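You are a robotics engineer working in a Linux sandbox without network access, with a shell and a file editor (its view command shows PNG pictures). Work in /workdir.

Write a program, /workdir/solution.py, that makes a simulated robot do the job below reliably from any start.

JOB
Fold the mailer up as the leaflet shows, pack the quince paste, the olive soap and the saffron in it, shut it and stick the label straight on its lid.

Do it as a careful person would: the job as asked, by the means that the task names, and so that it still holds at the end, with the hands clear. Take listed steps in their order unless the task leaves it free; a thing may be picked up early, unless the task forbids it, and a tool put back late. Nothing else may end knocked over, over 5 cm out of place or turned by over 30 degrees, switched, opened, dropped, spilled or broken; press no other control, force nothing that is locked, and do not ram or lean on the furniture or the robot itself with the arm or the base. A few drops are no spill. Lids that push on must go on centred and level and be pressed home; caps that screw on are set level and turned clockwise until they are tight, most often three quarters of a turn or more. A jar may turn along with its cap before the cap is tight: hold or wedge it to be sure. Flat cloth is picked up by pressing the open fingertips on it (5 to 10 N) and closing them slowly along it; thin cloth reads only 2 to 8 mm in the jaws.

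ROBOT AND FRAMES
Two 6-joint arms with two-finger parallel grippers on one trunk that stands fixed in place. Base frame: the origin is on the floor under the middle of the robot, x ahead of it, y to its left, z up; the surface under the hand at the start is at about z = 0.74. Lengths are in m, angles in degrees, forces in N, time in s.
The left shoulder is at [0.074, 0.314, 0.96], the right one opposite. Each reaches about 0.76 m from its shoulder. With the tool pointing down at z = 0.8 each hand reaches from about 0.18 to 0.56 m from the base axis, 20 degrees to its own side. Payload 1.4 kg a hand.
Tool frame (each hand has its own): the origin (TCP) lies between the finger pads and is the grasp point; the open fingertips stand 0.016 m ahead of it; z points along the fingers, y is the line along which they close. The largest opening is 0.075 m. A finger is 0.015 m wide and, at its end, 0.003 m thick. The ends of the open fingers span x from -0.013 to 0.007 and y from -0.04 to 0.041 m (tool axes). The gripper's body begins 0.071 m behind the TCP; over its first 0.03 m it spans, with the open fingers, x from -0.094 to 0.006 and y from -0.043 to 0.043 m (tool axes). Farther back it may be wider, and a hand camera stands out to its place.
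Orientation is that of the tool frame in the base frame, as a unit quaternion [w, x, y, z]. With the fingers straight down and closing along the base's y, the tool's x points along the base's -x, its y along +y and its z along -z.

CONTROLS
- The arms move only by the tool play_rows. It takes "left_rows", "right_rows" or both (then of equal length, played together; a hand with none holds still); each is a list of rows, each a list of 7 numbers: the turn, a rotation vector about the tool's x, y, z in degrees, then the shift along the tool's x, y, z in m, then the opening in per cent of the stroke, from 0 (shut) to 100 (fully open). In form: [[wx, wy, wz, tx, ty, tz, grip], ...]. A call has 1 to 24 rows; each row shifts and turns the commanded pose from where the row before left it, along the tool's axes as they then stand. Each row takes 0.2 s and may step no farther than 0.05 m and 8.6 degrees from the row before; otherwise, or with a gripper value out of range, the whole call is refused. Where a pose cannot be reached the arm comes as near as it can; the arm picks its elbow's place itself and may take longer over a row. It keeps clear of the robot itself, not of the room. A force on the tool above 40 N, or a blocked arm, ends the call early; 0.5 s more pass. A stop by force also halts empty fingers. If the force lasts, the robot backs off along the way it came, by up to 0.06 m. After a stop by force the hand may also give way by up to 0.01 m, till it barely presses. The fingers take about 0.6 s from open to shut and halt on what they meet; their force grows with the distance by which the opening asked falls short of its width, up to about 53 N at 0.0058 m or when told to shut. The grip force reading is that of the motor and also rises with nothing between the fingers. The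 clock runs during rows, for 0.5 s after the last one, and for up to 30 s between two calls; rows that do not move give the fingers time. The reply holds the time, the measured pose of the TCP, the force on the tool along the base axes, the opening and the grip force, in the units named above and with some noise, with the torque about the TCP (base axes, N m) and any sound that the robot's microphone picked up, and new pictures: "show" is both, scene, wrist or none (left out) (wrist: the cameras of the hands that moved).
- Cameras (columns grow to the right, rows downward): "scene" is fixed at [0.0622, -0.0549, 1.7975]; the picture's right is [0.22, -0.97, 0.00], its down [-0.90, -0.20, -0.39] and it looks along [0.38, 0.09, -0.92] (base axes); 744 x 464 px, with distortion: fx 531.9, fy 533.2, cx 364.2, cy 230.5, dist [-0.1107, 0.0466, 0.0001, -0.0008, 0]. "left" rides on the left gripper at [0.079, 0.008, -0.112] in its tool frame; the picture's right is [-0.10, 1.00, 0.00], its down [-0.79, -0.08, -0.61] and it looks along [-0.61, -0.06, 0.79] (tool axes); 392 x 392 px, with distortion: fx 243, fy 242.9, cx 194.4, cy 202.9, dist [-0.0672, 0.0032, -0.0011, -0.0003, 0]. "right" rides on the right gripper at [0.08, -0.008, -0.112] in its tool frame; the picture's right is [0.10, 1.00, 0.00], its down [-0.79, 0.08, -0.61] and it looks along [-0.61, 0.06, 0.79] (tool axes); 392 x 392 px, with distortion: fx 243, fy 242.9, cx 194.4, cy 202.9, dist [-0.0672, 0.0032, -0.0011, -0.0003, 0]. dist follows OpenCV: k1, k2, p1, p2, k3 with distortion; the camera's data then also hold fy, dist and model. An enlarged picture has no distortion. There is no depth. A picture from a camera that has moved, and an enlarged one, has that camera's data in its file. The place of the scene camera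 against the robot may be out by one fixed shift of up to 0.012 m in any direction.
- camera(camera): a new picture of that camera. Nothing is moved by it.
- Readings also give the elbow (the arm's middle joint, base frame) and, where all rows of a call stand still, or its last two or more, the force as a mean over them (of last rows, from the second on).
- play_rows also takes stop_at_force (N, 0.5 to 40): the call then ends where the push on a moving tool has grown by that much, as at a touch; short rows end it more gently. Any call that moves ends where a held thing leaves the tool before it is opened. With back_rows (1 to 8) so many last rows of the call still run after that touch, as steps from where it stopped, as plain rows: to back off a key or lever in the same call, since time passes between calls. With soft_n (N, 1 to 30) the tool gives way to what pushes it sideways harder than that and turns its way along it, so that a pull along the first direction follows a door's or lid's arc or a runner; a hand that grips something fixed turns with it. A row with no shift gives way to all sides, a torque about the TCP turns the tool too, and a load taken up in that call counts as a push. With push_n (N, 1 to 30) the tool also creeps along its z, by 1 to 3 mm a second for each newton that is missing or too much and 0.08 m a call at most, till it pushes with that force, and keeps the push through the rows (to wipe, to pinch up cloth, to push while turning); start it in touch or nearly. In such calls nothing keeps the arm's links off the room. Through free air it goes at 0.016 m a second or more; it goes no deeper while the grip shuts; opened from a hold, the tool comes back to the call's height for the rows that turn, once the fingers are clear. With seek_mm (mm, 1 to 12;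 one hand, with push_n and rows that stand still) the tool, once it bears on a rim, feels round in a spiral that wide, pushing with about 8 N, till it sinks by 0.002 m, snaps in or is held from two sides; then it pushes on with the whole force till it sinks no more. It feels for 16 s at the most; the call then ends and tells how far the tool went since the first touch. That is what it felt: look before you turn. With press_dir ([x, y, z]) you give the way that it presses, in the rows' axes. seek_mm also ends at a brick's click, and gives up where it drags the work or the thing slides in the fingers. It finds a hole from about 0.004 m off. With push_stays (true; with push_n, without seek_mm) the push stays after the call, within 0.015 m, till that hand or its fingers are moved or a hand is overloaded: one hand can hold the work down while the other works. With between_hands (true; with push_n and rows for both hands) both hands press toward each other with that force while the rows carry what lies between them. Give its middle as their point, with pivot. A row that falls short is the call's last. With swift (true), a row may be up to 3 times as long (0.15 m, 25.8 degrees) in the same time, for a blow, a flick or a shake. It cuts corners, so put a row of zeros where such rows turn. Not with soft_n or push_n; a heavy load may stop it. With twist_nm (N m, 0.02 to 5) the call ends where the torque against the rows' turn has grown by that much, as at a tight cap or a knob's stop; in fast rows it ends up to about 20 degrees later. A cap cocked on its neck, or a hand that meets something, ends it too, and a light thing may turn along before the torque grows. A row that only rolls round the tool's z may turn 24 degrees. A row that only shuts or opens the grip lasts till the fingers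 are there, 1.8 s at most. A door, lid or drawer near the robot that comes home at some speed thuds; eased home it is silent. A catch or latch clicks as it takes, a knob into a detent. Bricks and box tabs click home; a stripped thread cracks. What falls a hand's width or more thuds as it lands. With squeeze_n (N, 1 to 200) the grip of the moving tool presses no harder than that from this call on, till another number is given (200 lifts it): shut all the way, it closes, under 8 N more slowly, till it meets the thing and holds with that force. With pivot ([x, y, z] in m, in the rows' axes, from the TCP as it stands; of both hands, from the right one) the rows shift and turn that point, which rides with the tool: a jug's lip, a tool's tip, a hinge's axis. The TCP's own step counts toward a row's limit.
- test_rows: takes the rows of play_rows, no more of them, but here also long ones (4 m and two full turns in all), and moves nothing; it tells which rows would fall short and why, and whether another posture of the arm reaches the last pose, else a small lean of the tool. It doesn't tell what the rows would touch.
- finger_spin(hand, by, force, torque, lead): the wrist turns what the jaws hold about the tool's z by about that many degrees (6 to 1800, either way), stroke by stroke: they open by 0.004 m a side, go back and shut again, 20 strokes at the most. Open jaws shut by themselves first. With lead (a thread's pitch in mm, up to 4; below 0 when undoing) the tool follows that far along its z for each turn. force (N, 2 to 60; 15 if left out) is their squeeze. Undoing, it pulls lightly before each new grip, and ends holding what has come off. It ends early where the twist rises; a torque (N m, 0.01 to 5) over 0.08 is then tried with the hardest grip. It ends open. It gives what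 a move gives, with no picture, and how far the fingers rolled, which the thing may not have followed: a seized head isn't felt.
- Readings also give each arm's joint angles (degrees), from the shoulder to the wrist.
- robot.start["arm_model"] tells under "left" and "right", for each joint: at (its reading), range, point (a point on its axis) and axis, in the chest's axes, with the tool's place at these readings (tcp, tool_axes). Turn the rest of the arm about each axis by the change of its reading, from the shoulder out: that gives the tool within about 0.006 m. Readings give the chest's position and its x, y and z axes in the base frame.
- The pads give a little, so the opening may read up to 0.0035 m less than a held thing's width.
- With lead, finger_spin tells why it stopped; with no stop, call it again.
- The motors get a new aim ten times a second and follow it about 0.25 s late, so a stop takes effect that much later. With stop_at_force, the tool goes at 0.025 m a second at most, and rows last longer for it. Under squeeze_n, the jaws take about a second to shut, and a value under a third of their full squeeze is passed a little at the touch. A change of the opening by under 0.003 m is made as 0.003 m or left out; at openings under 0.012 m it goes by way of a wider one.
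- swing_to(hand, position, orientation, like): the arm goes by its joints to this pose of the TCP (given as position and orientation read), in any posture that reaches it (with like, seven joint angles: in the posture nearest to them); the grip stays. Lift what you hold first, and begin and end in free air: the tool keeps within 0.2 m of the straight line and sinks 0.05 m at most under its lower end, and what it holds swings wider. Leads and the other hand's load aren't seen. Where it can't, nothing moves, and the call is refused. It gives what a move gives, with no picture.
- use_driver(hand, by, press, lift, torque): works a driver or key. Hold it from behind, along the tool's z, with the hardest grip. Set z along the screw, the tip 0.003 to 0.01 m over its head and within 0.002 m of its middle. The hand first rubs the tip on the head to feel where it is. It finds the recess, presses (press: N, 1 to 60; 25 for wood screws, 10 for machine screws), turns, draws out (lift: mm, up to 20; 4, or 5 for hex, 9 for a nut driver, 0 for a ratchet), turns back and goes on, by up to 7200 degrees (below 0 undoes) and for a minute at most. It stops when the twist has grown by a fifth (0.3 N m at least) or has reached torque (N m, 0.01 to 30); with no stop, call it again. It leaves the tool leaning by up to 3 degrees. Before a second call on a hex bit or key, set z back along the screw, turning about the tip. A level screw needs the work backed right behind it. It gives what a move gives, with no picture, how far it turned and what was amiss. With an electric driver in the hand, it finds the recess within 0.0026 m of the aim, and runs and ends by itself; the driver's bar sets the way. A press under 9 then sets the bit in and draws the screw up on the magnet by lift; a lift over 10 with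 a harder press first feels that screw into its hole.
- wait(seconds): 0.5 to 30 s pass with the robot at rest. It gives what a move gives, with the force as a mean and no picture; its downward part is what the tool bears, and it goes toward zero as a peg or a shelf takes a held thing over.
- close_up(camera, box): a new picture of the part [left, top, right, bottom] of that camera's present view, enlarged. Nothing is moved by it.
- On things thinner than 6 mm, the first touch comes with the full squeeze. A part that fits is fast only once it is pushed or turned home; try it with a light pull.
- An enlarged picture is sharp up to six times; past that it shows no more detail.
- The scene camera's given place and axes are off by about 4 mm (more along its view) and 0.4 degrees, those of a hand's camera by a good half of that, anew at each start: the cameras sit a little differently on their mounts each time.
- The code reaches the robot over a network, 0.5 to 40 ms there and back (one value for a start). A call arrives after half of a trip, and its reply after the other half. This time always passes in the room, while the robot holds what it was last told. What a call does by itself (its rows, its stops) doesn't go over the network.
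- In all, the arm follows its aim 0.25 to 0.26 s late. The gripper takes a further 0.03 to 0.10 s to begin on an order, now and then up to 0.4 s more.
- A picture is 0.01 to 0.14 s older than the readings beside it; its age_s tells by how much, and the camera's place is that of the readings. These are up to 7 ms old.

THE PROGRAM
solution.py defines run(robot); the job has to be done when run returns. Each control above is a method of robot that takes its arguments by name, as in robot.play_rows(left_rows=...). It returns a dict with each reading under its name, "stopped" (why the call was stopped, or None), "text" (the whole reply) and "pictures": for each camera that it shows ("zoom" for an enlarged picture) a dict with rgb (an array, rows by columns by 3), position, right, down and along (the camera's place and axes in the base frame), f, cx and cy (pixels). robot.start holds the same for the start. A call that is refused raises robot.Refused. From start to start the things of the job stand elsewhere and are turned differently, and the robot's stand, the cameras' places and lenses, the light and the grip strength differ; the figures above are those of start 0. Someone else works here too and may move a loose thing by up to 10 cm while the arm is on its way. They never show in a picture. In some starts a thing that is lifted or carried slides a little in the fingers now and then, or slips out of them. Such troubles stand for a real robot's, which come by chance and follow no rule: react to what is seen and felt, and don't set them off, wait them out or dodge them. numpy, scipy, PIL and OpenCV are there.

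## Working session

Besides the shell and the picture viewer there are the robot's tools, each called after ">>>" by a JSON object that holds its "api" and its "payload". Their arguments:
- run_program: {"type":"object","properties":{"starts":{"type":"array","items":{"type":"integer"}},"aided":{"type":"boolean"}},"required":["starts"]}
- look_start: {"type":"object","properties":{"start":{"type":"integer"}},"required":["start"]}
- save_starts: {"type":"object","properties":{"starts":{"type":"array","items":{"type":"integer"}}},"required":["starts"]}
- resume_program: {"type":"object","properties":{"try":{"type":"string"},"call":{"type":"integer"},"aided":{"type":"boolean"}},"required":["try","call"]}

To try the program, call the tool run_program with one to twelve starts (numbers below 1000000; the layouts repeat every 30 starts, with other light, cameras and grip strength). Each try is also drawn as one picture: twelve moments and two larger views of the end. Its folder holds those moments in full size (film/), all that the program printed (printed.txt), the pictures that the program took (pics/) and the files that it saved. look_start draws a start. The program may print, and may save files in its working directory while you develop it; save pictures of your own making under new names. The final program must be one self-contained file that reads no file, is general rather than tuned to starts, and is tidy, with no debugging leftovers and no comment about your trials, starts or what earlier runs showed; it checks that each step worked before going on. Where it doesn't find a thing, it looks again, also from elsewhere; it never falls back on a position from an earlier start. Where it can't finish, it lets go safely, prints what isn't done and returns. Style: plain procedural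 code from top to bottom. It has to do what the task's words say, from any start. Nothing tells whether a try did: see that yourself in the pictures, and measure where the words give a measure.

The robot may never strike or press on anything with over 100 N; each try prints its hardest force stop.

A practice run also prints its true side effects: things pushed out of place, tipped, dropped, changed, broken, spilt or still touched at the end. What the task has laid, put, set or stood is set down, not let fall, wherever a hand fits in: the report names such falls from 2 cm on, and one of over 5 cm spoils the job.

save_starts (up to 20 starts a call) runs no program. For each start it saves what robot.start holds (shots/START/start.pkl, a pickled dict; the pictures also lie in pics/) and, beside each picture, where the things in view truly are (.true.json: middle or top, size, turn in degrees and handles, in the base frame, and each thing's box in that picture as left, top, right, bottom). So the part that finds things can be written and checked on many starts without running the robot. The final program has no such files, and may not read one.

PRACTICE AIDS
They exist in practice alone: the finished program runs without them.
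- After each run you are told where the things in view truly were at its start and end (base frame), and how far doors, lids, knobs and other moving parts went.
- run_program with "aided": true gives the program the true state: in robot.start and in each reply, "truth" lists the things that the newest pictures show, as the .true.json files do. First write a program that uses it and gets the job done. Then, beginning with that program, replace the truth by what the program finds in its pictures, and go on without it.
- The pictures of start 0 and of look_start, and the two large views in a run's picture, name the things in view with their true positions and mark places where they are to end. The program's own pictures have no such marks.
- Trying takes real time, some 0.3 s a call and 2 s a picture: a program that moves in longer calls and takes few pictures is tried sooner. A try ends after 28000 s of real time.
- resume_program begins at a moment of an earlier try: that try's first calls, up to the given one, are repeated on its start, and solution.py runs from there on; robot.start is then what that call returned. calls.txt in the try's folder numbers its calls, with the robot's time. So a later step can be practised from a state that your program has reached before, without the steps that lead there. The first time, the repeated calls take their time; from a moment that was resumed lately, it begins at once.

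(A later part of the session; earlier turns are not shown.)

```bash
cd /workdir && cat dev/base.py dev/model.py dev/motion.py
```

```text
import numpy as np
import cv2
from scipy.spatial.transform import Rotation, Slerp

TABLE = 0.74
HANDS = ("left", "right")
UP = np.array([0.0, 0.0, 1.0])
S = {}


def unit(v):
    v = np.asarray(v, float)
    return v / np.linalg.norm(v)


def rot(axis, deg):
    return Rotation.from_rotvec(unit(axis) * np.radians(deg)).as_matrix()


def rotvec(R):
    return np.degrees(Rotation.from_matrix(R).as_rotvec())


def frame(R, p):
    T = np.eye(4)
    T[:3, :3] = R
    T[:3, 3] = p
    return T


def apply(T, pts):
    return np.asarray(pts, float) @ T[:3, :3].T + T[:3, 3]


def read_pose(reply, hand):
    w, x, y, z = reply[hand + "_orientation"]
    return frame(Rotation.from_quat([x, y, z, w]).as_matrix(), reply[hand + "_position"])


def project(pic, pts):
    d = np.asarray(pts, float) - pic["position"]
    z = np.maximum(d @ pic["along"], 1e-3)
    x, y = d @ pic["right"] / z, d @ pic["down"] / z
    if "dist" in pic:
        k1, k2, p1, p2, k3 = pic["dist"]
        r2 = np.minimum(x * x + y * y, 2.5)
        k = 1 + r2 * (k1 + r2 * (k2 + r2 * k3))
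        x, y = (x * k + 2 * p1 * x * y + p2 * (r2 + 2 * x * x), y * k + p1 * (r2 + 2 * y * y) + 2 * p2 * x * y)
    return np.stack([pic["cx"] + pic["f"] * x, pic["cy"] + pic.get("fy", pic["f"]) * y], -1)


def rays(pic, px):
    px = np.asarray(px, float).reshape(-1, 2)
    K = np.array([[pic["f"], 0, pic["cx"]], [0, pic.get("fy", pic["f"]), pic["cy"]], [0, 0, 1]])
    n = cv2.undistortPoints(px[:, None], K, np.asarray(pic.get("dist", np.zeros(5)), float))[:, 0]
    return n[:, :1] * pic["right"] + n[:, 1:] * pic["down"] + pic["along"]


def on_plane(pic, px, z):
    d = rays(pic, px)
    return pic["position"] + d * ((z - pic["position"][2]) / d[:, 2:])


JOINTS = [0, 1, 3, 4, 5, 6]


def arm_setup(start):
    S["arm"] = {}
    for hand in HANDS:
        m = start["arm_model"][hand]
        chest = np.array(start["chest position"])
        S["arm"][hand] = dict(
            at=np.array(m["at"])[JOINTS], range=np.array(m["range"])[JOINTS],
            point=np.array(m["point"])[JOINTS] + chest, axis=np.array([unit(m["axis"][j]) for j in JOINTS]),
            tool=frame(Rotation.from_matrix(np.array(m["tool_axes"]).T).as_matrix(), np.array(m["tcp"]) + chest))


def chain(hand, q):
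    """Tool pose, joint points and joint axes at the joint angles q."""
    m = S["arm"][hand]
    turns = Rotation.from_rotvec(m["axis"] * np.radians(q - m["at"])[:, None]).as_matrix()
    T, points, axes = np.eye(4), [], []
    for R, p, a in zip(turns, m["point"], m["axis"]):
        points.append(T[:3, :3] @ p + T[:3, 3])
        axes.append(T[:3, :3] @ a)
        T = T @ frame(R, p - R @ p)
    return T @ m["tool"], np.array(points), np.array(axes)


def solve_joints(hand, T, q, steps=30):
    """Joint angles near q for the pose T, and how far they miss it (m)."""
    lo, hi = S["arm"][hand]["range"].T
    q = np.array(q, float)
    for _ in range(steps):
        now, points, axes = chain(hand, q)
        e = np.r_[T[:3, 3] - now[:3, 3], 0.15 * np.radians(rotvec(T[:3, :3] @ now[:3, :3].T))]
        if np.linalg.norm(e) < 1e-4:
            break
        J = np.vstack([np.cross(axes, now[:3, 3] - points).T, 0.15 * axes.T])
        dq = np.degrees(J.T @ np.linalg.solve(J @ J.T + 1e-4 * np.eye(6), e))
        q = np.clip(q + dq * min(1, 25 / np.abs(dq).max()), lo, hi)
    return q, np.linalg.norm(e)


def tool_axes(point, side):
    """Tool axes with the fingers along `point` and the camera's side towards `side`."""
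    z = unit(point)
    x = unit(np.asarray(side, float) - z * (z @ side))
    return np.column_stack([x, np.cross(z, x), z])
from base import *

CARD = 0.003


def mailer_panels():
    """name: (parent, point on the crease, crease axis, outline in the flat blank's frame)."""
    def both(half):
        return half + [(-x, y) for x, y in half[::-1]]
    panels = {
        "base": (None, None, None, both([(.0932, -.054), (.0932, .054)])),
        "front": ("base", (0, -.054), (-1, 0), both([(.004, -.1085), (.009, -.1122), (.0107, -.1183), (.09, -.1183), (.09, -.054)])),
        "back": ("base", (0, .054), (1, 0), both([(.09, .054), (.09, .119)])),
        "lid": ("back", (0, .119), (1, 0), both([(.0824, .119), (.0824, .2237)])),
        "tuck": ("lid", (0, .2237), (1, 0), both([(.0772, .2237), (.0772, .2605), (.074, .2716), (.0658, .2795), (.0547, .2826)])),
    }
    ear = [(.09, .0575), (.135, .0575), (.139, .0614), (.139, .1013), (.1144, .1155), (.09, .117)]
    wing = [(.0824, .1215), (.0946, .1234), (.107, .13), (.119, .141), (.129, .153), (.1377, .1657), (.1377, .1973), (.0824, .2167)]
    for s, side in ((1, "R"), (-1, "L")):
        for name, parent, x, outline in (
                ("fear", "front", .0897, [(x, -y) for x, y in ear[::-1]]), ("bear", "back", .0897, ear), ("wing", "lid", .082, wing),
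                ("outer", "base", .0932, [(.0932, -.054), (.0985, -.0555), (.158, -.0555), (.158, .0555), (.0985, .0555), (.0932, .054)]),
                ("top", "outer" + side, .1582, [(.158, -.0515), (.1652, -.0512), (.1652, .0512), (.158, .0515)]),
                ("inner", "top" + side, .1652, [(.1652, -.0512), (.227, -.048), (.227, .048), (.1652, .0512)])):
            panels[name + side] = (parent, (s * x, 0), (0, -s), [(s * x, y) for x, y in outline[::s]])
    return panels


PANELS = mailer_panels()


def panel_frames(M, angles):
    """Where each panel's flat-blank frame lies when the creases stand at these angles."""
    out = {"base": M}
    for name, (parent, point, axis, _) in PANELS.items():
        if parent:
            R, p = rot([*axis, 0], angles.get(name, 0.0)), np.array([*point, 0.0])
            out[name] = out[parent] @ frame(R, p - R @ p)
    return out


def flat_outline(step=0.005):
    """Points on the cut edge of the flat blank, with their outward normals."""
    polys = [np.array(p[3]) for p in PANELS.values()]
    slots = [np.array([(.084, .017), (.084, .04), (.0887, .04), (.0887, .017)])[::sx * sy] * (sx, sy) for sx in (1, -1) for sy in (1, -1)]
    pts, normals = [], []
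    for poly in polys:
        for a, b in zip(poly, np.roll(poly, -1, 0)):
            n = max(1, round(np.linalg.norm(b - a) / step))
            out = unit([b[1] - a[1], a[0] - b[0]])
            for t in (np.arange(n) + 0.5) / n:
                p = a + t * (b - a)
                if all(cv2.pointPolygonTest(q.astype(np.float32), tuple(p + d * out), False) < 0 for q in polys for d in (0.001, 0.005)):
                    pts.append([*p, CARD / 2])
                    normals.append([*out, 0])
    return np.array(pts), np.array(normals)
from model import *
import pickle, os

TIP = frame(np.eye(3), [0.0, 0.0, 0.016])
SINK = np.array([0.0, 0.0, -0.0015])
LAG = np.array([0.25, 1.0, 0.55, 0.6, 0.5, 0.45])
STIFF = np.radians([80.0, 80.0, 80.0, 10.0, 10.0, 10.0])
FLEX = np.array([0.05, 0.05, 0.06, 0.45, 0.9, 0.5])
SAG = np.array([0.0, 0.14, 0.08, 0.0, 0.0, 0.0])


def begin(robot):
    S["robot"], S["reply"] = robot, robot.start
    arm_setup(robot.start)
    S["cmd"] = {h: read_pose(robot.start, h) for h in HANDS}
    S["errors"] = {"scene": np.eye(4), "left": np.zeros(15), "right": np.zeros(15)}
    S["push"] = {h: np.zeros(3) for h in HANDS}
    S["contact"] = {h: np.zeros(3) for h in HANDS}
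    S["aim"] = {h: joints(h) for h in HANDS}
    S["way"] = {h: np.zeros(6) for h in HANDS}
    S["sent"] = {h: read_joints(h) for h in HANDS}
    S["grip"] = {h: 100.0 for h in HANDS}
    S["scene"] = {k: v for k, v in robot.start["pictures"]["scene"].items()}
    S["n"] = 0


def checkpoint():
    if S.get("dry"):
        return
    pickle.dump({k: v for k, v in S.items() if k not in ("robot", "shots")}, open(f"S{S['n']}.pkl", "wb"))
    print("checkpoint", S["n"])


def restore(robot, run, n):
    S.update(pickle.load(open(f"/workdir/runs/{run}/S{n}.pkl", "rb")))
    S["robot"] = robot


LOG = []


def call(name, **kw):
    if S.get("dry"):
        return {**S["reply"], "pictures": {"zoom": None, "left": None, "right": None}}
    r = getattr(S["robot"], name)(**kw)
    S["n"] += 1
    if "left_position" in r:
        S["reply"] = r
    if r.get("stopped"):
        print("call", S["n"], "stopped:", r["stopped"])
    if "truth" in r:
        S["truth"] = r["truth"]
    if "left_position" in r:
        LOG.append(dict(n=S["n"], q={h: joints(h) for h in HANDS}, aim=dict(S["aim"]), gap={h: r[h + "_opening"] for h in HANDS}, truth=S.get("truth"), M=S.get("M"), gauge=S.get("gauge")))
    for k in r:
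        if k == "text":
            for line in r[k].splitlines():
                if any(w in line.lower() for w in ("sound", "heard", "click", "thud", "crack", "microph")): print("call", S["n"], "HEARD", line[:120]); S["clicks"] = S.get("clicks", 0) + line.count("click")
    return r


def read_joints(hand):
    return np.array(S["reply"][hand + "_joint angles"])[JOINTS]


def torques(hand, q, push=np.zeros(3), weight=0.0):
    """Joint torques from the arm's weight and from what the fingertips push against."""
    T, points, axes = chain(hand, q)
    masses = np.array([0, 1.3, 1.0, 0.4, 0.4, 0.7])
    centres = np.array([points[0], points[1:3].mean(0), points[2:4].mean(0), points[3], points[4], apply(T, [-0.03, 0, -0.1])])
    moments = np.cumsum((masses[:, None] * centres)[::-1], 0)[::-1] - np.cumsum(masses[::-1])[::-1, None] * points
    return (axes * (np.cross(moments, -9.8 * weight * UP) - np.cross(apply(T @ TIP, S["contact"][hand]) - points, push))).sum(1)


def joints(hand):
    q = read_joints(hand)
    return q + S["errors"][hand][:6] + FLEX * torques(hand, q, S["push"][hand], 1.0)


def tip_at(hand, q):
    return frame(np.eye(3), S["errors"][hand][6:9] + SINK) @ chain(hand, q)[0] @ TIP


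def pose(hand):
    return tip_at(hand, joints(hand))


def aimed(hand):
    return tip_at(hand, S["aim"][hand])


def tip_joints(hand, T, like):
    return solve_joints(hand, frame(np.eye(3), -S["errors"][hand][6:9] - SINK) @ T @ np.linalg.inv(TIP), like, 60)


def between(a, b, n):
    w = Rotation.from_matrix(a[:3, :3].T @ b[:3, :3]).as_rotvec()
    return [frame(a[:3, :3] @ Rotation.from_rotvec(w * t).as_matrix(), a[:3, 3] + t * (b[:3, 3] - a[:3, 3]))
            for t in np.arange(1, n + 1) / n]


def steps_between(a, b, step, turn):
    return int(np.ceil(max(np.linalg.norm(b[:3, 3] - a[:3, 3]) / step, np.linalg.norm(rotvec(a[:3, :3].T @ b[:3, :3])) / turn, 1e-6)))


def by_joints(hand, q1, step=0.03, turn=6.5):
    q0, n = S["aim"][hand], 1
    while True:
        path = [q0 + (q1 - q0) * t for t in np.arange(n + 1) / n]
        poses = [tip_at(hand, q) for q in path]
        if all(steps_between(a, b, step, turn) == 1 for a, b in zip(poses, poses[1:])):
            return path[1:]
        n += 1


def best_joints(h, T):
    out = []
    for roll in (0, -80, 80):
        out.append(tip_joints(h, T, np.array([30, 40, 85, 30, 90, roll])))
        if out[-1][1] < 1e-3:
            break
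    return min(out, key=lambda o: o[1])


SHORT = {"front wall": "front", "back wall": "back", "lid": "lid", "tuck flap": "tuck"}
for s_, n_ in (("L", "left"), ("R", "right")):
    for a_, b_ in (("front ear", "fear"), ("back ear", "bear"), ("lid wing", "wing"), ("outer wall", "outer"), ("wall top", "top"), ("inner wall", "inner")):
        SHORT[n_ + " " + a_] = b_ + s_


def true_state():
    ang, M = {}, None
    for t in S.get("truth", []):
        if "now" in t and t["name"][7:] in SHORT:
            ang[SHORT[t["name"][7:]]] = t["now"]
        if t["name"] == "mailer":
            M = t
    return M, ang


def report(tag, *hands):
    if S.get("dry"):
        return print("--", tag)
    r = S["reply"]
    s = f"{S['n']} {tag}"
    for h in hands:
        T, A = pose(h), aimed(h)
        Mi = np.linalg.inv(S.get("M", np.eye(4)))
        s += f" |{h[0]} p{np.round(apply(Mi, T[:3, 3]) * 1000).astype(int).tolist()} e{np.round(Mi[:3, :3] @ (T[:3, 3] - A[:3, 3]) * 1000).astype(int).tolist()} F{np.round(Mi[:3, :3] @ r[h + '_ft_force']).astype(int).tolist()}"
    M, ang = true_state()
    if M: s += f" |M {[round(v * 1000) for v in M['centre']]} {M['yaw']:.0f} t{M['tilt']}"
    print(s, " ".join(f"{k}:{v:.0f}" for k, v in sorted(ang.items()) if abs(v) > 1.5))


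def look(camera):
    return call("camera", camera=camera)["pictures"][camera]


def zoom(centre, size):
    pic = S["scene"]
    u, v = project(pic, centre)
    h = size / 2 * pic["f"] / ((np.asarray(centre) - pic["position"]) @ pic["along"])
    return call("close_up", camera="scene", box=[float(x) for x in (max(u - 1.6 * h, 0), max(v - h, 0), min(u + 1.6 * h, 744), min(v + h, 464))])["pictures"]["zoom"]


def at(p, point, side):
    """Tip pose in the mailer's frame (z = 0 is the card's mid-plane)."""
    return S["M"] @ frame(tool_axes(point, side), p)


def sync():
    m, _ = true_state()
    if m: S["M"] = S["gauge"] @ frame(rot(UP, m["yaw"]), [m["centre"][0], m["centre"][1], 0.7415])
    S.setdefault("ang", {}).update(_)


def finger(T, y=0.0, x=0.0):
    """Tip pose that puts the point (x, y) of the fingers' end at T."""
    return T @ frame(np.eye(3), [-x, -y, 0])


def about(T, point, axis, deg):
    R = rot(S['M'][:3, :3] @ axis, deg)
    p = apply(S['M'], point)
    return frame(R, p - R @ p) @ T


def track(hand, way, step=0.008, turn=5.0):
    """Joint path through (tip pose, force in the mailer's frame) pairs."""
    q, T, f0, g0, path = S["aim"][hand], aimed(hand), S["push"][hand], S["grip"][hand], []
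    for w in way:
        goal, f, *gap = w if isinstance(w, tuple) else (w, np.zeros(3))
        g = gap[0] / 0.00075 if gap else g0
        f = S["M"][:3, :3] @ np.asarray(f, float)
        n = max(steps_between(T, goal, step, turn), int(np.ceil(np.linalg.norm(f - f0) / 7)))
        for i, P in enumerate(between(T, goal, n)):
            q, miss = tip_joints(hand, P, q)
            if miss > 1e-3 or q[2] < 22:
                raise ValueError(("UNREACHABLE", hand, round(miss, 4), q.round()))
            push = f0 + (f - f0) * (i + 1) / n
            give = np.linalg.norm((chain(hand, q - torques(hand, q, push) / STIFF)[0] - chain(hand, q)[0])[:3, 3])
            path.append((q, push * min(1, S.get("cap", 0.09) / (give + 1e-9)), *([g0 + (g - g0) * (i + 1) / n] if gap else [])))
        T, f0, g0 = goal, f, g
    return path


def drive(paths, grip=None, hold=0, **kw):
    for h, g in (grip or {}).items():
        paths.setdefault(h, [(S["aim"][h], S["push"][h])])
        S["grip"][h] = float(np.clip(g, 0, 100))
    n = max(len(p) for p in paths.values()) + hold
    if S.get("dry"):
        return S["dry"](paths, n)
    for i in range(0, n, 24):
        rows = {}
        for h, p in paths.items():
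            rows[h + "_rows"] = []
            for k in range(i, min(i + 24, n)):
                q, f, *g = p[min(k, len(p) - 1)]
                S["grip"][h] = g[0] if g else S["grip"][h]
                sent = q - S["errors"][h][:6] - FLEX * torques(h, q, f, 1.0) - torques(h, q, f) / STIFF
                S["way"][h] = np.clip(S["way"][h] + (sent - S["sent"][h]) / 0.15, -1, 1)
                T = chain(h, sent - SAG + LAG * S["way"][h])[0]
                d = np.linalg.inv(S["cmd"][h]) @ T
                w, t = rotvec(d[:3, :3]), d[:3, 3]
                w, t = w * min(1, 8.5 / (np.linalg.norm(w) + 1e-9)), t * min(1, 0.049 / (np.linalg.norm(t) + 1e-9))
                rows[h + "_rows"].append([*map(float, w), *map(float, t), float(S["grip"][h])])
                S["cmd"][h] = S["cmd"][h] @ frame(Rotation.from_rotvec(np.radians(w)).as_matrix(), t)
                S["aim"][h], S["push"][h], S["sent"][h] = q, f, sent
        r = call("play_rows", **rows, **kw)
        if r["stopped"] or "out of reach" in r["text"]:
            if not r["stopped"]: print("SHORT", S["n"], [v for k, v in r.items() if "out of reach" in k])
            if S.get("strict", True): raise ValueError("stopped")
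            for h in paths:
                S["cmd"][h], S["push"][h], S["sent"][h] = read_pose(r, h), np.zeros(3), read_joints(h)
                S["aim"][h] = joints(h)
            break
    return r


def go(left=None, right=None, step=0.008, turn=5.0, **kw):
    return drive({h: track(h, w if isinstance(w, list) else [w], step, turn) for h, w in (("left", left), ("right", right)) if w is not None}, **kw)


def fly(left=None, right=None, **kw):
    """Joint-space moves through the given tip poses."""
    paths = {}
    for h, way in (("left", left), ("right", right)):
        if way is None:
            continue
        keep, paths[h] = S["aim"][h], []
        for T in way if isinstance(way, list) else [way]:
            q, miss = best_joints(h, T)
            if miss > 1e-3: raise ValueError(("UNREACHABLE fly", h, miss, q.round()))
            paths[h] += [(p, np.zeros(3)) for p in by_joints(h, q, 0.04, 7.5)]
            S["aim"][h] = q
        S["aim"][h] = keep
    return drive(paths, **kw)


def shifted(T, d):
    return frame(np.eye(3), S["M"][:3, :3] @ d) @ T


def back_off(T, d):
    return T @ frame(np.eye(3), [0, 0, -d])


def dump():
    pickle.dump(S.get("shots", []), open("shots.pkl", "wb"))
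    pickle.dump(LOG, open("log.pkl", "wb"))


def resync(hand):
    """Makes the robot's commanded pose the one on record again."""
    T = S["cmd"][hand]
    x, y, z, w = Rotation.from_matrix(T[:3, :3]).as_quat()
    call("swing_to", hand=hand, position=T[:3, 3].tolist(), orientation=[w, x, y, z], like=S["reply"][hand + "_joint angles"])
```

```bash
cd /workdir && cat dev/ops.py
```

```text
from motion import *
I4=np.eye(4)
SIGN={'left':-1,'right':1}
OTHER={'left':'right','right':'left'}
def subtree(name):
    return [name]+[k for c,p in PANELS.items() if p[0]==name for k in subtree(c)]
def expect(name=None,**goal):
    """dry runs: which panels move in the next call"""
    S['ang'].update(S.get('goal',{})); S['goal']=goal; S['moving']=subtree(name) if name else ()
def on(panel,ang,pt): return apply(panel_frames(I4,{**S['ang'],**ang})[panel],pt)
def normal(panel,ang): return panel_frames(I4,{**S['ang'],**ang})[panel][:3,2]
def look_at(p=(0,0,0.03),size=0.3):
    if not S.get('dry'): zoom(apply(S['M'],p),size); sync()
def home(hand): return frame(tool_axes([0.15,SIGN[hand]*0.3,-1],[-1,0,0]),[0.32,-SIGN[hand]*0.30+0.06,0.93])
def lying(x, y, yaw): return frame(rot(UP, yaw), [x, y, TABLE + CARD / 2])
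def yaw_of(T): return np.degrees(np.arctan2(T[1, 0], T[0, 0]))
def raised(T,z): return frame(np.eye(3),z*UP)@T

def lowest(R): return np.array([0.006 if R[2,0]<0 else -0.008,-0.003*np.sign(R[2,1]),0])
def drag(goal,force=8):
    M0=S['M']; turn=(yaw_of(goal)-yaw_of(M0)+180)%360-180
    places=[M0]+between(M0,goal,8); way={}; down={}
    for h in HANDS:
        spot=M0[:3,:3].T@rot(UP,-turn/2+12)@[0,-0.095*SIGN[h],0.0015]
        pts=np.array([apply(M,spot) for M in places]); out=pts[:,:2]-[0.06,-0.3*SIGN[h]]
        lean=max(0.1,3*(np.linalg.norm(out,axis=1).max()-0.44))
        R=tool_axes(lean*np.r_[unit(out.mean(0)),0]+[0,0.1*SIGN[h],-1],[-1,0,0])
        T=[frame(R,p-R@lowest(R)) for p in pts]; down[h]=T[0]
        way[h]=[(b,M0[:3,:3].T@(0.55*force*unit(b[:3,3]-a[:3,3]+1e-9))-force*UP) for a,b in zip(T,T[1:])]
    fly(**{h:raised(down[h],0.04) for h in HANDS},grip={h:0 for h in HANDS})
    go(**{h:[down[h],(down[h],[0,0,-force])] for h in HANDS}); report('drag down',*HANDS)
    go(**way,step=0.012,hold=2); report('dragged',*HANDS)
    go(**{h:[aimed(h),raised(aimed(h),0.04)] for h in HANDS},step=0.02); S['M']=goal

def press(hand,p,P,side,force=20,via=(0,-0.02,0.06)):
    T=at([*p,0.0015],P,side); R=tool_axes(P,side)
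    low=[0.006 if R[2,0]<0 else -0.008,-0.003*np.sign(R[2,1])]
    T=finger(T,x=low[0],y=low[1])
    fly(**{hand:shifted(T,via)},grip={hand:0})
    go(**{hand:[shifted(T,[0,0,0.01]),T,(shifted(T,[0,0,-0.001]),[0,0,-force])]},step=0.015); report('press',hand)
def unpress(hand,via=(0,-0.02,0.07)):
    T=aimed(hand)
    go(**{hand:[T,shifted(T,[0,0,0.012]),shifted(T,via)]},step=0.025)

def touch(T,force):
    return [raised(T,0.005),raised(T,0.001),raised(T,-0.002),(raised(T,-0.002),-UP),(raised(T,-0.002),-force*UP)]
def fingertip(hand): return apply(np.linalg.inv(S['M'])@pose(hand),S['contact'][hand])
def lift(hand,angles,edge,side,lean=14,inward=14,load=4,gap=0.03,slant=0.0):
    first,last=list(angles)[0],list(angles)[-1]; other=OTHER[hand]
    _,point,axis,_=PANELS[first]
    a=np.array([*axis,0.]); u=np.cross(UP,a); E=np.array([*edge,0.]); p=E-u*(u@(E-[*point,0]))
    R=tool_axes(-u*np.tan(np.radians(lean))-UP+slant*np.abs(a),side); near=np.sign(R[:,1]@u)*(gap/2); low=lowest(R)[0] if slant else -0.001
    T=lambda q: finger(S['M']@frame(R,q),x=low,y=near)
    S['contact'][hand]=np.array([low,near,0])
    H,F=aimed(other),S['M'][:3,:3].T@S['push'][other]
    fly(**{hand:T(E+0.008*u+0.04*UP)},grip={hand:gap/0.00075})
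    for attempt in range(3):
        go(**{hand:touch(T(E+0.008*u),3)})
        B=T(E-0.0015*UP); go(**{hand:[(B,-3*UP-2*u),(B,-5*UP-inward/2*u),(B,-5*UP-inward*u)]+[(B,f*UP-inward*u) for f in (-5,-3.5,-2,-1,0)],other:[(H,F),(H,F),(H,F+0.2*inward*u),(H,F+0.4*inward*u)]},step=0.004); report(first+' edge',hand)
        def arc(k):
            q=on(last,{n:k*v for n,v in angles.items()},E); r=unit(q-p)
            return T(q-0.0015*UP),load*np.interp(k,[0,0.1,0.5],[0,0.5,1])*np.cross(a,r)-inward*(1 if attempt==0 else np.interp(k,[0.3,1],[0.8,0.4]))*r
        expect(first,**angles)
        go(**{hand:[arc(b) for b in np.linspace(0,1,21)[1:]]},hold=4); report(first+' up',hand)
        W=arc(1)[0]; held=S.get('dry') or u@(fingertip(hand)-on(last,angles,E))>-0.012
        expect(first,**{n:v*0.35 for n,v in angles.items()})
        go(**{hand:[W,shifted(W,0.012*u+0.004*UP),T(E+0.012*u+0.04*UP)],other:[(H,F)]},step=0.02); expect()
        if held: break
    S['contact'][hand]=np.zeros(3)
    return held

def back_wall(top=150):
    X=0.02; a=np.array([1.,0,0]); C=np.array([X,0.054,0])
    def polar(rho,phi,F,inward=0,steep=0.55):
        r=rot(a,phi)@[0,1,0]; t=np.cross(a,r)
        return at(C+rho*r,[0.4,-0.75,-steep],[-1,0,0]),F*t-inward*r
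    press('right',(-0.02,0.025),[0.4,0.55,-0.75],[-1,0,0],18)
    fly(left=shifted(polar(0.245,1.2,0)[0],[0,0,0.04]),grip={'left':0})
    go(left=[polar(0.24,1.5,0)[0],polar(0.22,1.6,0)[0]],step=0.008); report('under tuck','left')
    for keys,ang in ((((0.218,4,0.5,0.5),(0.216,12,1.2,1,0.4),(0.21,25,1.3,1,0.25),(0.2,42,1.3,1,0.15)),dict(back=26,lid=16,tuck=35)),
                     (((0.16,42,1.6,0.5,0.15),(0.12,40,2,0.5,0.15)),dict(back=28,lid=20,tuck=25)),
                     (((0.08,36,2.5,1,0.17),(0.054,31,3,1,0.22)),dict(back=34,lid=16,tuck=25)),
                     (((0.054,45,4,1,0.22),(0.054,60,4.5,1,0.3)),dict(back=65,lid=5,tuck=25)),
                     (((0.054,80,4.5,1,0.4),(0.054,95,4.5,1,0.5)),dict(back=100,lid=5))):
        expect('back',**ang); go(left=[polar(*k) for k in keys],step=0.01); report('back','left','right')
    expect('back',back=62); go(left=[polar(0.054,78,2,0,0.42),polar(0.054,50,0,0,0.33)],step=0.012); expect(); report('back','left','right')
    unpress('right',(0,-0.03,0.02)); press('right',(-0.04,-0.03),[0.45,0.7,-0.63],[-1,0,0],14,(0,-0.005,0.02))
    expect('back',back=135); go(left=[polar(0.054,80,2.5,1,0.4),polar(0.054,100,4.5,1,0.55)]+[polar(0.055,b,4.5,1,0.8) for b in (115,125,132)],step=0.008); report('back','left','right')
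    expect('back',back=149); H=aimed('right')
    go(left=[polar(0.057,138,8,1,0.8),polar(0.057,147,16,-2,0.9)],right=(H,[0,0,-6]),step=0.004,hold=3); report('back','left','right')
    for F in (20,24,28):
        go(left=polar(0.057,150,F,-3,0.9),hold=5); report('more','left','right')
        if not S.get('dry') and fingertip('left')[2]<0.027: break
    look_at(); call('wait',seconds=4); report('held','left')
    expect('back',back=87); go(left=[polar(0.055,b,f,0,0.7) for b,f in ((140,4),(125,2),(110,1),(95,0),(80,0),(70,0))],step=0.012); expect()
    go(left=back_off(aimed('left'),0.08),step=0.03)

def roll(hand,name,along,length,side,lean=0.0,angle=55,squeeze=12,inward=1,down=22,tilt=0.05,turn=4):
    _,point,axis,_=PANELS[name]
    a=np.array([*axis,0.]); u=np.cross(UP,a); e=np.abs(a); p=np.array([*point,0.])+along*e
    P=lean*e-UP-tilt*u
    R=tool_axes(P,side); low=lowest(R)[0] if lean else -0.001
    T=lambda gap,z: finger(at(p+u*(gap/2-0.0005)+z*UP,P,side),x=low)
    wide=min(length+0.011,0.075); inner=-np.sign(R[:,1]@u)
    fly(**{hand:T(wide-0.007,0.03)},grip={hand:wide/0.00075})
    S['contact'][hand]=np.array([low,0,0])
    go(**{hand:touch(T(wide-0.007,0.002),12)}); report(name+' down',hand)
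    B=T(length,0)
    S['contact'][hand]=np.array([low,inner*length/4,0])
    r=go(**{hand:[(B,-14*UP)]},grip={hand:0},squeeze_n=8,hold=2); g0=r[hand+'_opening']
    r=go(**{hand:[(B,-down*UP-inward*u)]},squeeze_n=squeeze,hold=2); g1=r[hand+'_opening']
    S['contact'][hand]=np.array([low,inner*(length/2+0.002),0])
    expect(name,**{name:angle})
    load=lambda b: np.interp(b,[20,45],[1,0.55])*(-down*UP-inward*u)
    go(**{hand:[(about(B,p-0.002*u,a,b),load(b)) for b in (0,3,6,9,12,14)]})
    r=go(**{hand:[(about(B,p-0.002*u,a,b),load(b)) for b in (14,14,17,20,23,26,30,*np.linspace(35,angle,4))]},squeeze_n=18,hold=3); report(name+' rolled',hand); print('  gap',g0,g1,r[hand+'_opening'],r[hand+'_grasp_force'])
    held=r[hand+'_opening']>length-0.009
    if not S.get('dry'): look_at(p,0.2); report('held')
    expect(name,**{name:20})
    go(**{hand:[about(T(length+0.008,0.003),p,a,angle)]},grip={hand:100},squeeze_n=200,hold=1); S['contact'][hand]=np.zeros(3)
    fly(**{hand:about(T(length+0.008,0.05),p,a,angle/2)}); expect()
    return held

def pinch(hand,x=0.055,lean=0.6,wall=86):
    """Takes hold of the front wall."""
    s=SIGN[hand]; side=[s,0,0]
    def grasp(b):
        F=panel_frames(I4,{'front':b})['front']
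        return F@frame(tool_axes([-s*lean,1,0],side),[s*x,-0.054-0.036,0])
    G=S['M']@grasp(S['ang']['front'])
    fly(**{hand:shifted(G,[0,-0.007,0.06])},grip={hand:45})
    go(**{hand:G},step=0.015); r=go(**{hand:G},grip={hand:0},squeeze_n=200,hold=1); print('  gap',r[hand+'_opening'])
    S['held']=(hand,grasp(S['ang']['front']),grasp(wall)); S['ang']['front']=wall
def move(goal,rise=0.01,down=8):
    hand,loose,firm=S['held']; M=S['M']
    way=[raised(P@loose,rise) for P in [M]+between(M,goal,8)]
    S['carrying']=True
    go(**{hand:[aimed(hand)]+way+[goal@loose,(goal@firm,-down*UP)]},step=0.015,turn=6,hold=1); S['M']=goal; S['carrying']=False; report('moved',hand)
def let_go():
    hand,loose,firm=S['held']
    go(**{hand:S['M']@firm}); go(**{hand:aimed(hand)},grip={hand:25},hold=1); go(**{hand:back_off(aimed(hand),0.06)},step=0.025)

def front_wall(top=148):
    spot=(0.05,-0.108); side=[-1,0,0]; b0=S['ang']['front']; steep,flat=(0.1,0.57,-0.82),(0.1,0.75,-0.66)
    way=sweep('front',spot,[(b0,0,steep),(b0+20,3.5,steep),(70,4.5,steep)],side,6); T=way[0][0]
    fly(right=shifted(T,[0,-0.015,0.05]),grip={'right':0})
    go(right=[shifted(T,[0,-0.014,0]),T],step=0.012); report('under front','right')
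    expect('front',front=70); go(right=way); report('front','left','right')
    expect('front',front=133); go(right=sweep('front',spot,[(70,4.5,steep),(133,4.5,flat)],side)); report('front','left','right')
    expect('front',front=top); H=aimed('left')
    go(right=sweep('front',spot,[(133,4.5,flat),(140,9,flat),(top,18,flat)],side,4),left=(H,[0,0,-10]),hold=3); report('front','left','right')
    look_at(); call('wait',seconds=3); report('held','right')
    expect('front',front=87); go(right=sweep('front',spot,[(top,14,flat),(138,4,flat),(100,0,flat),(65,0,flat)],side,15),step=0.012); expect()
    go(right=back_off(aimed('right'),0.07),step=0.03)

FINGERS=np.array([(x,y,-d) for d in np.arange(0,0.07,0.002) for x in np.linspace(0.006,-0.008-0.67*d,5) for y in np.array([-1,1])*np.interp(d,[0,0.03,0.07],[0.003,0.007,0.022])])
def against(name,ang,spot,R):
    """Tip pose whose shut fingers just touch the panel's outer face at spot, and the face's inward normal."""
    F=panel_frames(I4,{**S['ang'],**ang})[name]
    pts=FINGERS@(F[:3,:3].T@R).T+[*spot,0]; poly=np.float32(PANELS[name][3])
    depth=max(p[2] for p in pts if cv2.pointPolygonTest(poly,(p[0],p[1]),False)>=0)+CARD/2
    return S['M']@frame(R,apply(F,[*spot,-depth])),F[:3,2]
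def sweep(name,spot,keys,side,step=8):
    """keys: (angle, force, pointing)"""
    rows=np.array([[a,f,*p] for a,f,p in keys],float); way=[]
    for a,b in zip(rows,rows[1:]):
        for k in np.linspace(a,b,int(abs(b[0]-a[0])/step)+2)[bool(way):]:
            T,n=against(name,{name:k[0]},spot,tool_axes(k[2:],side)); way.append((T,k[1]*n))
    return way
def standby(hand): return at([SIGN[hand]*0.24,-0.07,0.15],[-SIGN[hand]*0.4,0.15,-1],[0,-1,0])
def hold_base(hand,force=12,y=0.0):
    s=SIGN[hand]; press(hand,(s*0.045,y),[-s*0.55,0.2,-0.8],[0,-1,0],force)

def leaning(s,lx,ly,az):
    """Tool axes in the mailer's frame: the hand leans outward by lx and to the back by ly; az is the camera's bearing."""
    m=np.array([s,1,1])
    return tool_axes(-m*[np.tan(np.radians(lx)),np.tan(np.radians(ly)),1],m*(rot(UP,az)@[1,0,0]))
def swing(s,name,spot,keys,step=8):
    """keys: (angle, force, lx, ly, az)"""
    rows=np.array(keys,float); way=[]
    for a,b in zip(rows,rows[1:]):
        for k in np.linspace(a,b,int(abs(b[0]-a[0])/step)+2)[bool(way):]:
            T,n=against(name,{name:k[0]},(s*spot[0],spot[1]),leaning(s,*k[2:])); way.append((T,k[1]*n))
    return way
def ear(hand,wall,top=155):
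    s=SIGN[hand]; name=wall[0]+'ear'+hand[0].upper(); first=S['ang'].get(name,0)-18
    if wall=='back':
        spot=(0.131,0.072); P=(33,-40,265)
        keys=[(first,0,44,0,285),(first+18,0,44,0,285),(20,2,44,-10,285),(45,2.3,42,-28,270),(75,2.3,38,-40,255),(top,2.3,*P)]
    else:
        P=(34,-7,330); spot=(0.127,-0.087); keys=[(first,0,*P),(first+18,0,*P),(20,2,*P),(90,2.3,*P),(top-5,2.3,*P)]
    way=swing(s,name,spot,keys); T=way[0][0]
    fly(**{hand:shifted(back_off(T,0.04),[s*0.02,0,0.03])},grip={hand:0}); go(**{hand:T},step=0.02)
    n=len(way)//3
    for part,a in ((way[:n],30),(way[n:2*n],85),(way[2*n:],top)):
        expect(name,**{name:a}); go(**{hand:part},step=0.01); report(name,*HANDS)
    call('wait',seconds=2); look_at(); report('held',hand)
    expect(name,**{name:88}); go(**{hand:swing(s,name,spot,[keys[-1],(110,0.5,*P),(65,0,*P)],15)},step=0.015); expect()
    go(**{hand:back_off(aimed(hand),0.06)},step=0.03)

def upright(hand):
    """Draws the lid forward by its wing, which stands the back wall up."""
    s=SIGN[hand]; name='wing'+hand[0].upper(); R=leaning(s,55,-15,290)
    way=[against(name,{'back':b,'lid':0},(s*0.127,0.178),R)[0] for b in (58,70,80,90,100)]
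    fly(**{hand:shifted(way[0],[s*0.035,0,0.02])},grip={hand:0}); expect('back',back=92); go(**{hand:way},step=0.015,hold=1); report('upright',hand)
    expect('back',back=86); go(**{hand:[way[2],shifted(way[2],[s*0.035,0,0.02])]},step=0.012); expect(); report('left it',hand)
def follow():
    """Takes the mailer's place from the hand that holds it."""
    if S.get('dry'): return
    hand,loose,firm=S['held']; T=pose(hand); R=T[:3,:3]@firm[:3,:3].T; yaw=np.degrees(np.arctan2(R[1,0],R[0,0]))
    S['M']=lying(*(T[:3,3]-rot(UP,yaw)@firm[:3,3])[:2],yaw)
    m,_=true_state()
    if m: print('  follow err',(np.linalg.inv(S['gauge']@lying(*m['centre'][:2],m['yaw']))@S['M'])[:2,3]*1000,round(yaw-m['yaw'],1))
def side_wall(hand):
    s=SIGN[hand]; n=hand[0].upper(); holder,loose,firm=S['held']; M=S['M']; names=('outer'+n,'top'+n,'inner'+n)
    def tip(x,z,lean,F=(0,0),gap=0.0,Y=-0.008):
        R=leaning(s,lean,np.interp(lean,[15,45],[-26,-15]),np.interp(lean,[40,48],[270,290])); inner=-np.sign(R[0,1])*s
        return finger(S['M']@frame(R,[s*x,Y,z]),y=inner*gap/2),np.array([s*F[0],0,F[1]]),gap
    def polar(cx,cz,rho,phi,lean,F,gap=0.0,back=0.0):
        c,d=np.cos(np.radians(phi)),np.sin(np.radians(phi))
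        return tip(cx+rho*c,cz+rho*d,lean,(-F*d-back,F*c),gap)
    def rolled(phi,lean,back=4):
        rho=0.047; gap=(0.097-0.088-rho*np.cos(np.radians(phi)))/np.cos(np.radians(lean))
        return polar(0.088,0.067,rho,phi,lean,3,gap,back)
    fly(**{hand:tip(0.24,0.046,48,Y=-0.022)[0]},grip={hand:0})
    tilt=lambda b: (about(M@firm,[-s*0.093,0,0],[0,-s,0],b),-6*UP)
    go(**{holder:[tilt(b) for b in (0,5,10,16)]},step=0.015,hold=1); report('lifted',*HANDS)
    go(**{hand:tip(0.198,0.042,48,Y=-0.015)},step=0.015)
    expect(names[0],**dict(zip(names,(25,8,8)))); X=np.array([s,0,0])
    go(**{hand:[tip(0.194,0.046,48,(0,0.5)),tip(0.192,0.05,48,(0,1)),tip(0.19,0.053,48,(-0.5,1.2)),tip(0.187,0.055,48,(-0.5,1.2))],holder:[tilt(11),tilt(7),tilt(3),(M@firm,X-10*UP)]},step=0.003); report('under',*HANDS)
    follow(); H=S['M']@firm
    expect(names[0],**dict(zip(names,(85,10,10))))
    go(**{hand:[polar(0.093,0,0.108,p,l,1.6) for p,l in ((38,48),(50,48),(65,48),(80,46),(92,44))],holder:(H,1.5*X-10*UP)},step=0.01); report('side',*HANDS)
    expect(names[0],**dict(zip(names,(90,30,17))))
    go(**{hand:[polar(0.09,0.067,0.045,p,44,2.5,g) for p,g in ((105,0.02),(110,0.04),(120,0.058))]+[rolled(135,44,2)],holder:(H,4*X-12*UP)},step=0.006); report('opened',*HANDS)
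    for keys,ang in ((((148,40),(160,35)),(90,55,17)),(((172,30),(185,24)),(90,80,17)),(((198,19),(210,14)),(90,90,30)),(((222,9),(235,5,3)),(90,90,55))):
        expect(names[0],**dict(zip(names,ang))); go(**{hand:[rolled(*k) for k in keys]},step=0.005); report('rolling',*HANDS)
    look_at(); checkpoint(); latch(hand)
def latch(hand):
    s=SIGN[hand]; n=hand[0].upper(); holder,loose,firm=S['held']; names=('outer'+n,'top'+n,'inner'+n); H=aimed(holder)
    def shut(x,z,F,gap): return S['M']@frame(leaning(s,0,-26,270),[s*x,-0.008,z]),-F*UP,gap
    expect(names[0],**dict(zip(names,(90,80,100)))); S['clicks']=0
    go(**{hand:[shut(0.079,0.016,1,0.032)],holder:(H,-12*UP)},step=0.004,hold=1); report('low',*HANDS)
    r=go(**{hand:[shut(0.0895,0.017,-1,0.0)]},step=0.0025,hold=3,squeeze_n=200); report('squeezed',hand); print('  gap',r[hand+'_opening'])
    for attempt in range(3):
        if S['clicks'] or (S.get('dry') and attempt): break
        go(**{hand:[shut(0.0895,0.017,0,0.014),shut(0.0895,0.017,0,0.0141),shut(0.0895,0.034,0,0.014)]},hold=1)
        go(**{hand:[shut(0.0895,0.034,0,0.0)]*4+[shut(0.0895,0.034,4,0.0),shut(0.0895,0.018,5,0.0)]},step=0.003,hold=1,squeeze_n=4); report('down',hand)
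        go(**{hand:shut(0.0895,0.017,0,0.0)},squeeze_n=200,hold=3); report('squeezed',hand)
    go(**{hand:[shut(0.0895,0.017,0,0.024)]*3+[shut(0.0895,0.09,0,0.024)]},step=0.025); expect(); report('out',hand)
def wing(hand,lean=50,az=0,down=16):
    s=SIGN[hand]; name='wing'+hand[0].upper(); holder=OTHER[hand]; H=aimed(holder)
    F=panel_frames(I4,{'back':91,'lid':-12})['lid']; c,d=np.cos(np.radians(lean)),np.sin(np.radians(lean))
    R=tool_axes([-s*d,-c,0],[s*np.cos(np.radians(az)),0,0])
    def tip(phi,gap,force=0.0):
        c,d=np.cos(np.radians(phi)),np.sin(np.radians(phi)); w=np.interp(phi,[20,50],[0.046,0.042])
        n=w*d+np.interp(phi,[0,20,50,90,140],[-0.005,0.004,0.002,0.001,0.004])
        return S['M']@F@frame(R,[s*(0.0865+w*c+0.0015*d),np.interp(phi,[40,80],[0.166,0.176]),n-gap/2]),F[:3,:3]@[-s*force*d,0,force*c],gap
    T=tip(-25,0.02)[0]
    fly(**{hand:shifted(back_off(T,0.04),[s*0.02,0,0.0])},grip={hand:27}); go(**{hand:T,holder:(H,-down*UP)},step=0.02)
    expect(name,**{name:45}); go(**{hand:[tip(-5,0.02),tip(10,0.03,2),tip(25,0.045,3),tip(45,0.06,2.5)]},step=0.006); report(name,hand)
    expect(name,**{name:85}); go(**{hand:[tip(p,0.07,1.9) for p in (58,72,85)]},step=0.008); report(name,hand)
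    expect(name,**{name:135}); go(**{hand:[tip(p,0.07,1.6) for p in (100,115,130)]},step=0.008); report(name,hand)
    flat=S['M']@F@frame(R,[s*0.046,0.178,0.005])
    expect(name,**{name:178}); r=go(**{hand:[tip(140,0.056,1),(flat,np.zeros(3),0.0)]},step=0.003,hold=3,squeeze_n=200); report(name,hand); print('  gap',r[hand+'_opening'])
    call('wait',seconds=3); look_at((s*0.07,0.06,0.12),0.15); report('held',hand)
    expect(name,**{name:100}); go(**{hand:[tip(140,0.056)]+[tip(p,0.07) for p in (120,100,80)]},step=0.008); expect()
    go(**{hand:shifted(back_off(aimed(hand),0.05),[s*0.03,0,0]),holder:(H,-8*UP)},step=0.03)
def walls():
    if S.get('dry'): S['ang'].update(front=24,tuck=25)
    back_wall(); unpress('right'); fly(left=at([-0.1,0.2,0.27],[0.5,-0.2,-.8],[-1,0,0]),right=home('right')); look_at(size=0.4); report('rest'); checkpoint()
    if S.get('dry'): S['ang'].update(back=79,lid=0,tuck=21)
    fly(left=at([-0.1,-0.01,0.24],[0.5,0,-.8],[-1,0,0]))
    press('left',(-0.035,0.018),[0.4,0.08,-0.85],[-1,0,0],22)
    front_wall(); unpress('left',(0,-0.02,0.1)); fly(right=home('right')); look_at(); report('rest')
    if S.get('dry'): S['ang'].update(front=82)
    pinch('left',0.045,0.35); move(lying(0.42,0.15,-98)); let_go(); look_at(); report('rest'); pinch('left'); move(S['M'],0); checkpoint()
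def hold_side(hand,force=8,lean=40,Y=-0.022):
    s=SIGN[hand]; G=frame(leaning(s,0,-lean,270),[s*0.0897,Y,0.048]); T=S['M']@G
    fly(**{hand:raised(T,0.05)},grip={hand:40}); go(**{hand:T},step=0.015); r=go(**{hand:T},grip={hand:0},squeeze_n=200,hold=1); print('  gap',r[hand+'_opening'])
    go(**{hand:(T,-force*UP)}); S['held']=(hand,G,G); report('holding',hand)
def free_side():
    hand,G,_=S['held']; T=aimed(hand)
    go(**{hand:T}); go(**{hand:T},grip={hand:25},hold=1); go(**{hand:[shifted(T,[0,-0.015,0.035]),shifted(T,[SIGN[hand]*0.06,-0.015,0.04])]},step=0.025)
def shut_lid(hand,lean=50,X=0.02):
    s=SIGN[hand]
    def axes(lid): 
        R=leaning(s,lean,0,np.interp(lid,[5,50],[-17,0])); return R,np.sign(R[1,1])
    def jaws(lid,front,z,gap,F=(0,0)):
        R,rear=axes(lid); return finger(S['M']@frame(R,[s*X,front,z]),x=0.006,y=-rear*gap/2),np.array([0,*F]),gap
    def on_tuck(lid,tuck,r):
        a,b=np.radians([lid,lid+tuck]); n=np.array([np.cos(b),np.sin(b)])
        return np.array([0.054,0.065])+0.1047*np.array([-np.sin(a),np.cos(a)])+r*np.array([-n[1],n[0]])+0.0015*n,n
    def push(lid,tuck,gap,force=1.5):
        (y,z),n=on_tuck(lid,tuck,0.046)
        return jaws(lid,y+0.003*max(n[0],0),z,gap,-force*n)
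    def straddle(lid,tuck,r,F):
        p,_=on_tuck(lid,tuck,r); R,rear=axes(lid); n=np.array([np.cos(np.radians(lid)),np.sin(np.radians(lid))])
        return jaws(lid,*p,min(((np.array([0.054,0.065])-p)@n+0.0015)/(rear*R[1:,1]@n),0.075),F)
    T=push(-14,0,0.02)[0]
    fly(**{hand:shifted(T,[s*0.07,0,0.01])},grip={hand:27}); go(**{hand:T},step=0.02); report('behind',hand)
    for keys in (((-8,20,0.04,1),(-2,45,0.07,3)),((0,70,0.075,3.3),),((-1,95,0.075,3.3),(-2,114,0.075,3.3))):
        expect('tuck',tuck=keys[-1][1],lid=keys[-1][0]); r=go(**{hand:[push(*k) for k in keys]},step=0.008); report('tuck',hand)
        if S.get('peek'): look('left'); look('right'); look_at((0,0.05,0.2),0.15); print(r['left_ft_force'],r['left_ft_torque'],r['right_ft_force'],r['right_ft_torque']); call('wait',seconds=2); report('waited',hand)
        if S.get('peek') and keys[-1][1]==70: return
    expect('tuck',lid=-6,tuck=114); go(**{hand:straddle(-6,114,0.043,(0,-3.5))},step=0.005); report('straddled',hand); expect()
    let_go(); fly(**{OTHER[hand]:standby(OTHER[hand])}); report('free',hand); checkpoint()
    for keys in (((0,114,0.043,(-1.5,-5)),(7,114,0.043,(-2,-5))),((14,114,0.043,(-1.5,-5)),(22,114,0.043,(-1,-4.5))),((30,114,0.043,(-0.5,-4)),(40,114,0.043,(0,-3.3)),(50,114,0.042,(0,-2.7))),((58,114,0.036,(0,-2)),(66,110,0.03,(0,-2)))):
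        expect('lid',lid=keys[-1][0],tuck=keys[-1][1]); r=go(**{hand:[straddle(*k) for k in keys]},step=0.005); look_at((0,0,0.07),0.18); report('lid',hand); print('  gap',r[hand+'_opening'],S['grip'][hand]*0.00075)
    expect('lid',lid=90,tuck=90,wingL=90,wingR=90)
    go(**{hand:[jaws(90,-0.07,0.08,0.075,(0,-2)),jaws(90,-0.095,0.073,0.075,(0,-2)),jaws(90,-0.105,0.067,0.075,(0,-3)),jaws(90,-0.105,0.065,0.075,(0,-8))]},step=0.005,hold=10); report('shut',*HANDS); expect()
    go(**{hand:[jaws(90,-0.105,0.067,0.075),jaws(90,-0.105,0.12,0.075)]},step=0.01); report('off',hand)
GOODS={'olive soap':(0.06,0.04,0.018),'quince paste':(0.075,0.048,0.018),'saffron':(0.052,0.036,0.017)}
def true_thing(name):
    t=next(t for t in S['truth'] if t['name']==name)
    return S['gauge']@frame(rot(UP,t['yaw']),[*t['centre'][:2],TABLE])
def carton_grip(turn,lean):
    """Tip pose in the frame of a carton's foot: the hand leans by lean and points along the bearing turn."""
    u=rot(UP,turn)@[1,0,0]; d=np.sin(np.radians(lean))
    return frame(tool_axes(u*np.tan(np.radians(lean))-UP,-u),0.006*d*u+(0.004+0.006*d)*UP)
def pick(hand,C,G,width):
    T=C@G
    fly(**{hand:raised(T,0.05)},grip={hand:min(width+0.025,0.075)/0.00075}); go(**{hand:T},step=0.012,hold=1)
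    r=go(**{hand:T},grip={hand:(width-0.004)/0.00075},squeeze_n=7,hold=2); print('  gap',r[hand+'_opening'],r[hand+'_grasp_force']); report('gripped',hand)
    r=go(**{hand:raised(T,0.11)},step=0.02,hold=3); print('  gap',r[hand+'_opening'],r[hand+'_ft_force'])
def stow(hand,G,turn,width,xs):
    spot=lambda x,z: S["M"]@frame(rot(UP,turn),[x,0.004 if hand=="left" else 0.0,0.0015+z])@G
    above=shifted(spot(xs[0],0.085),[0,-0.006,0]); before=shifted(above,[SIGN[hand]*0.03,-0.045,0.01])
    aside=shifted(before,[SIGN[hand]*0.17,0,0])
    fly(**{hand:aside}); report('aside',hand); go(**{hand:[before,above,spot(xs[0],0.02)]},step=0.02); report('in',hand)
    go(**{hand:[spot(xs[0],0.002),spot(xs[-1],0.002),spot(xs[-1],0.0)]},step=0.004,hold=1); report('down',hand)
    go(**{hand:aimed(hand)},grip={hand:(width+0.006)/0.00075},hold=1); S['load']={}; go(**{hand:[spot(xs[-1],0.075),before,aside]},step=0.025); report('out',hand)
def pack():
    for name,hand,xs,across,lean in (('olive soap','left',(-0.032,),0,28),('quince paste','left',(0.026,0.002),0,28),('saffron','right',(0.052,0.045),90,15)):
        C=S['things'][name]; width=GOODS[name][0 if across else 1]
        turn=next(t for t in (across,across+180) if all(best_joints(hand,raised(C@carton_grip(t,lean),z))[1]<1e-3 for z in (0,0.11)))
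        G=carton_grip(turn,lean); pick(hand,C,G,width); l,w,h=GOODS[name]; S['load']={hand:apply(np.linalg.inv(G),[(x*l/2,y*w/2,z*h) for x in (-1,1) for y in (-1,1) for z in (0,1)])}; stow(hand,G,90+across-turn,width,xs)
        look_at(); report(name)
        if not S.get('dry'): print([(t['name'],(np.linalg.inv(S['M'])@true_thing(t['name']))[:2,3]*1000,t['yaw'],t['tilt']) for t in S['truth'] if t['name'] in GOODS])
```

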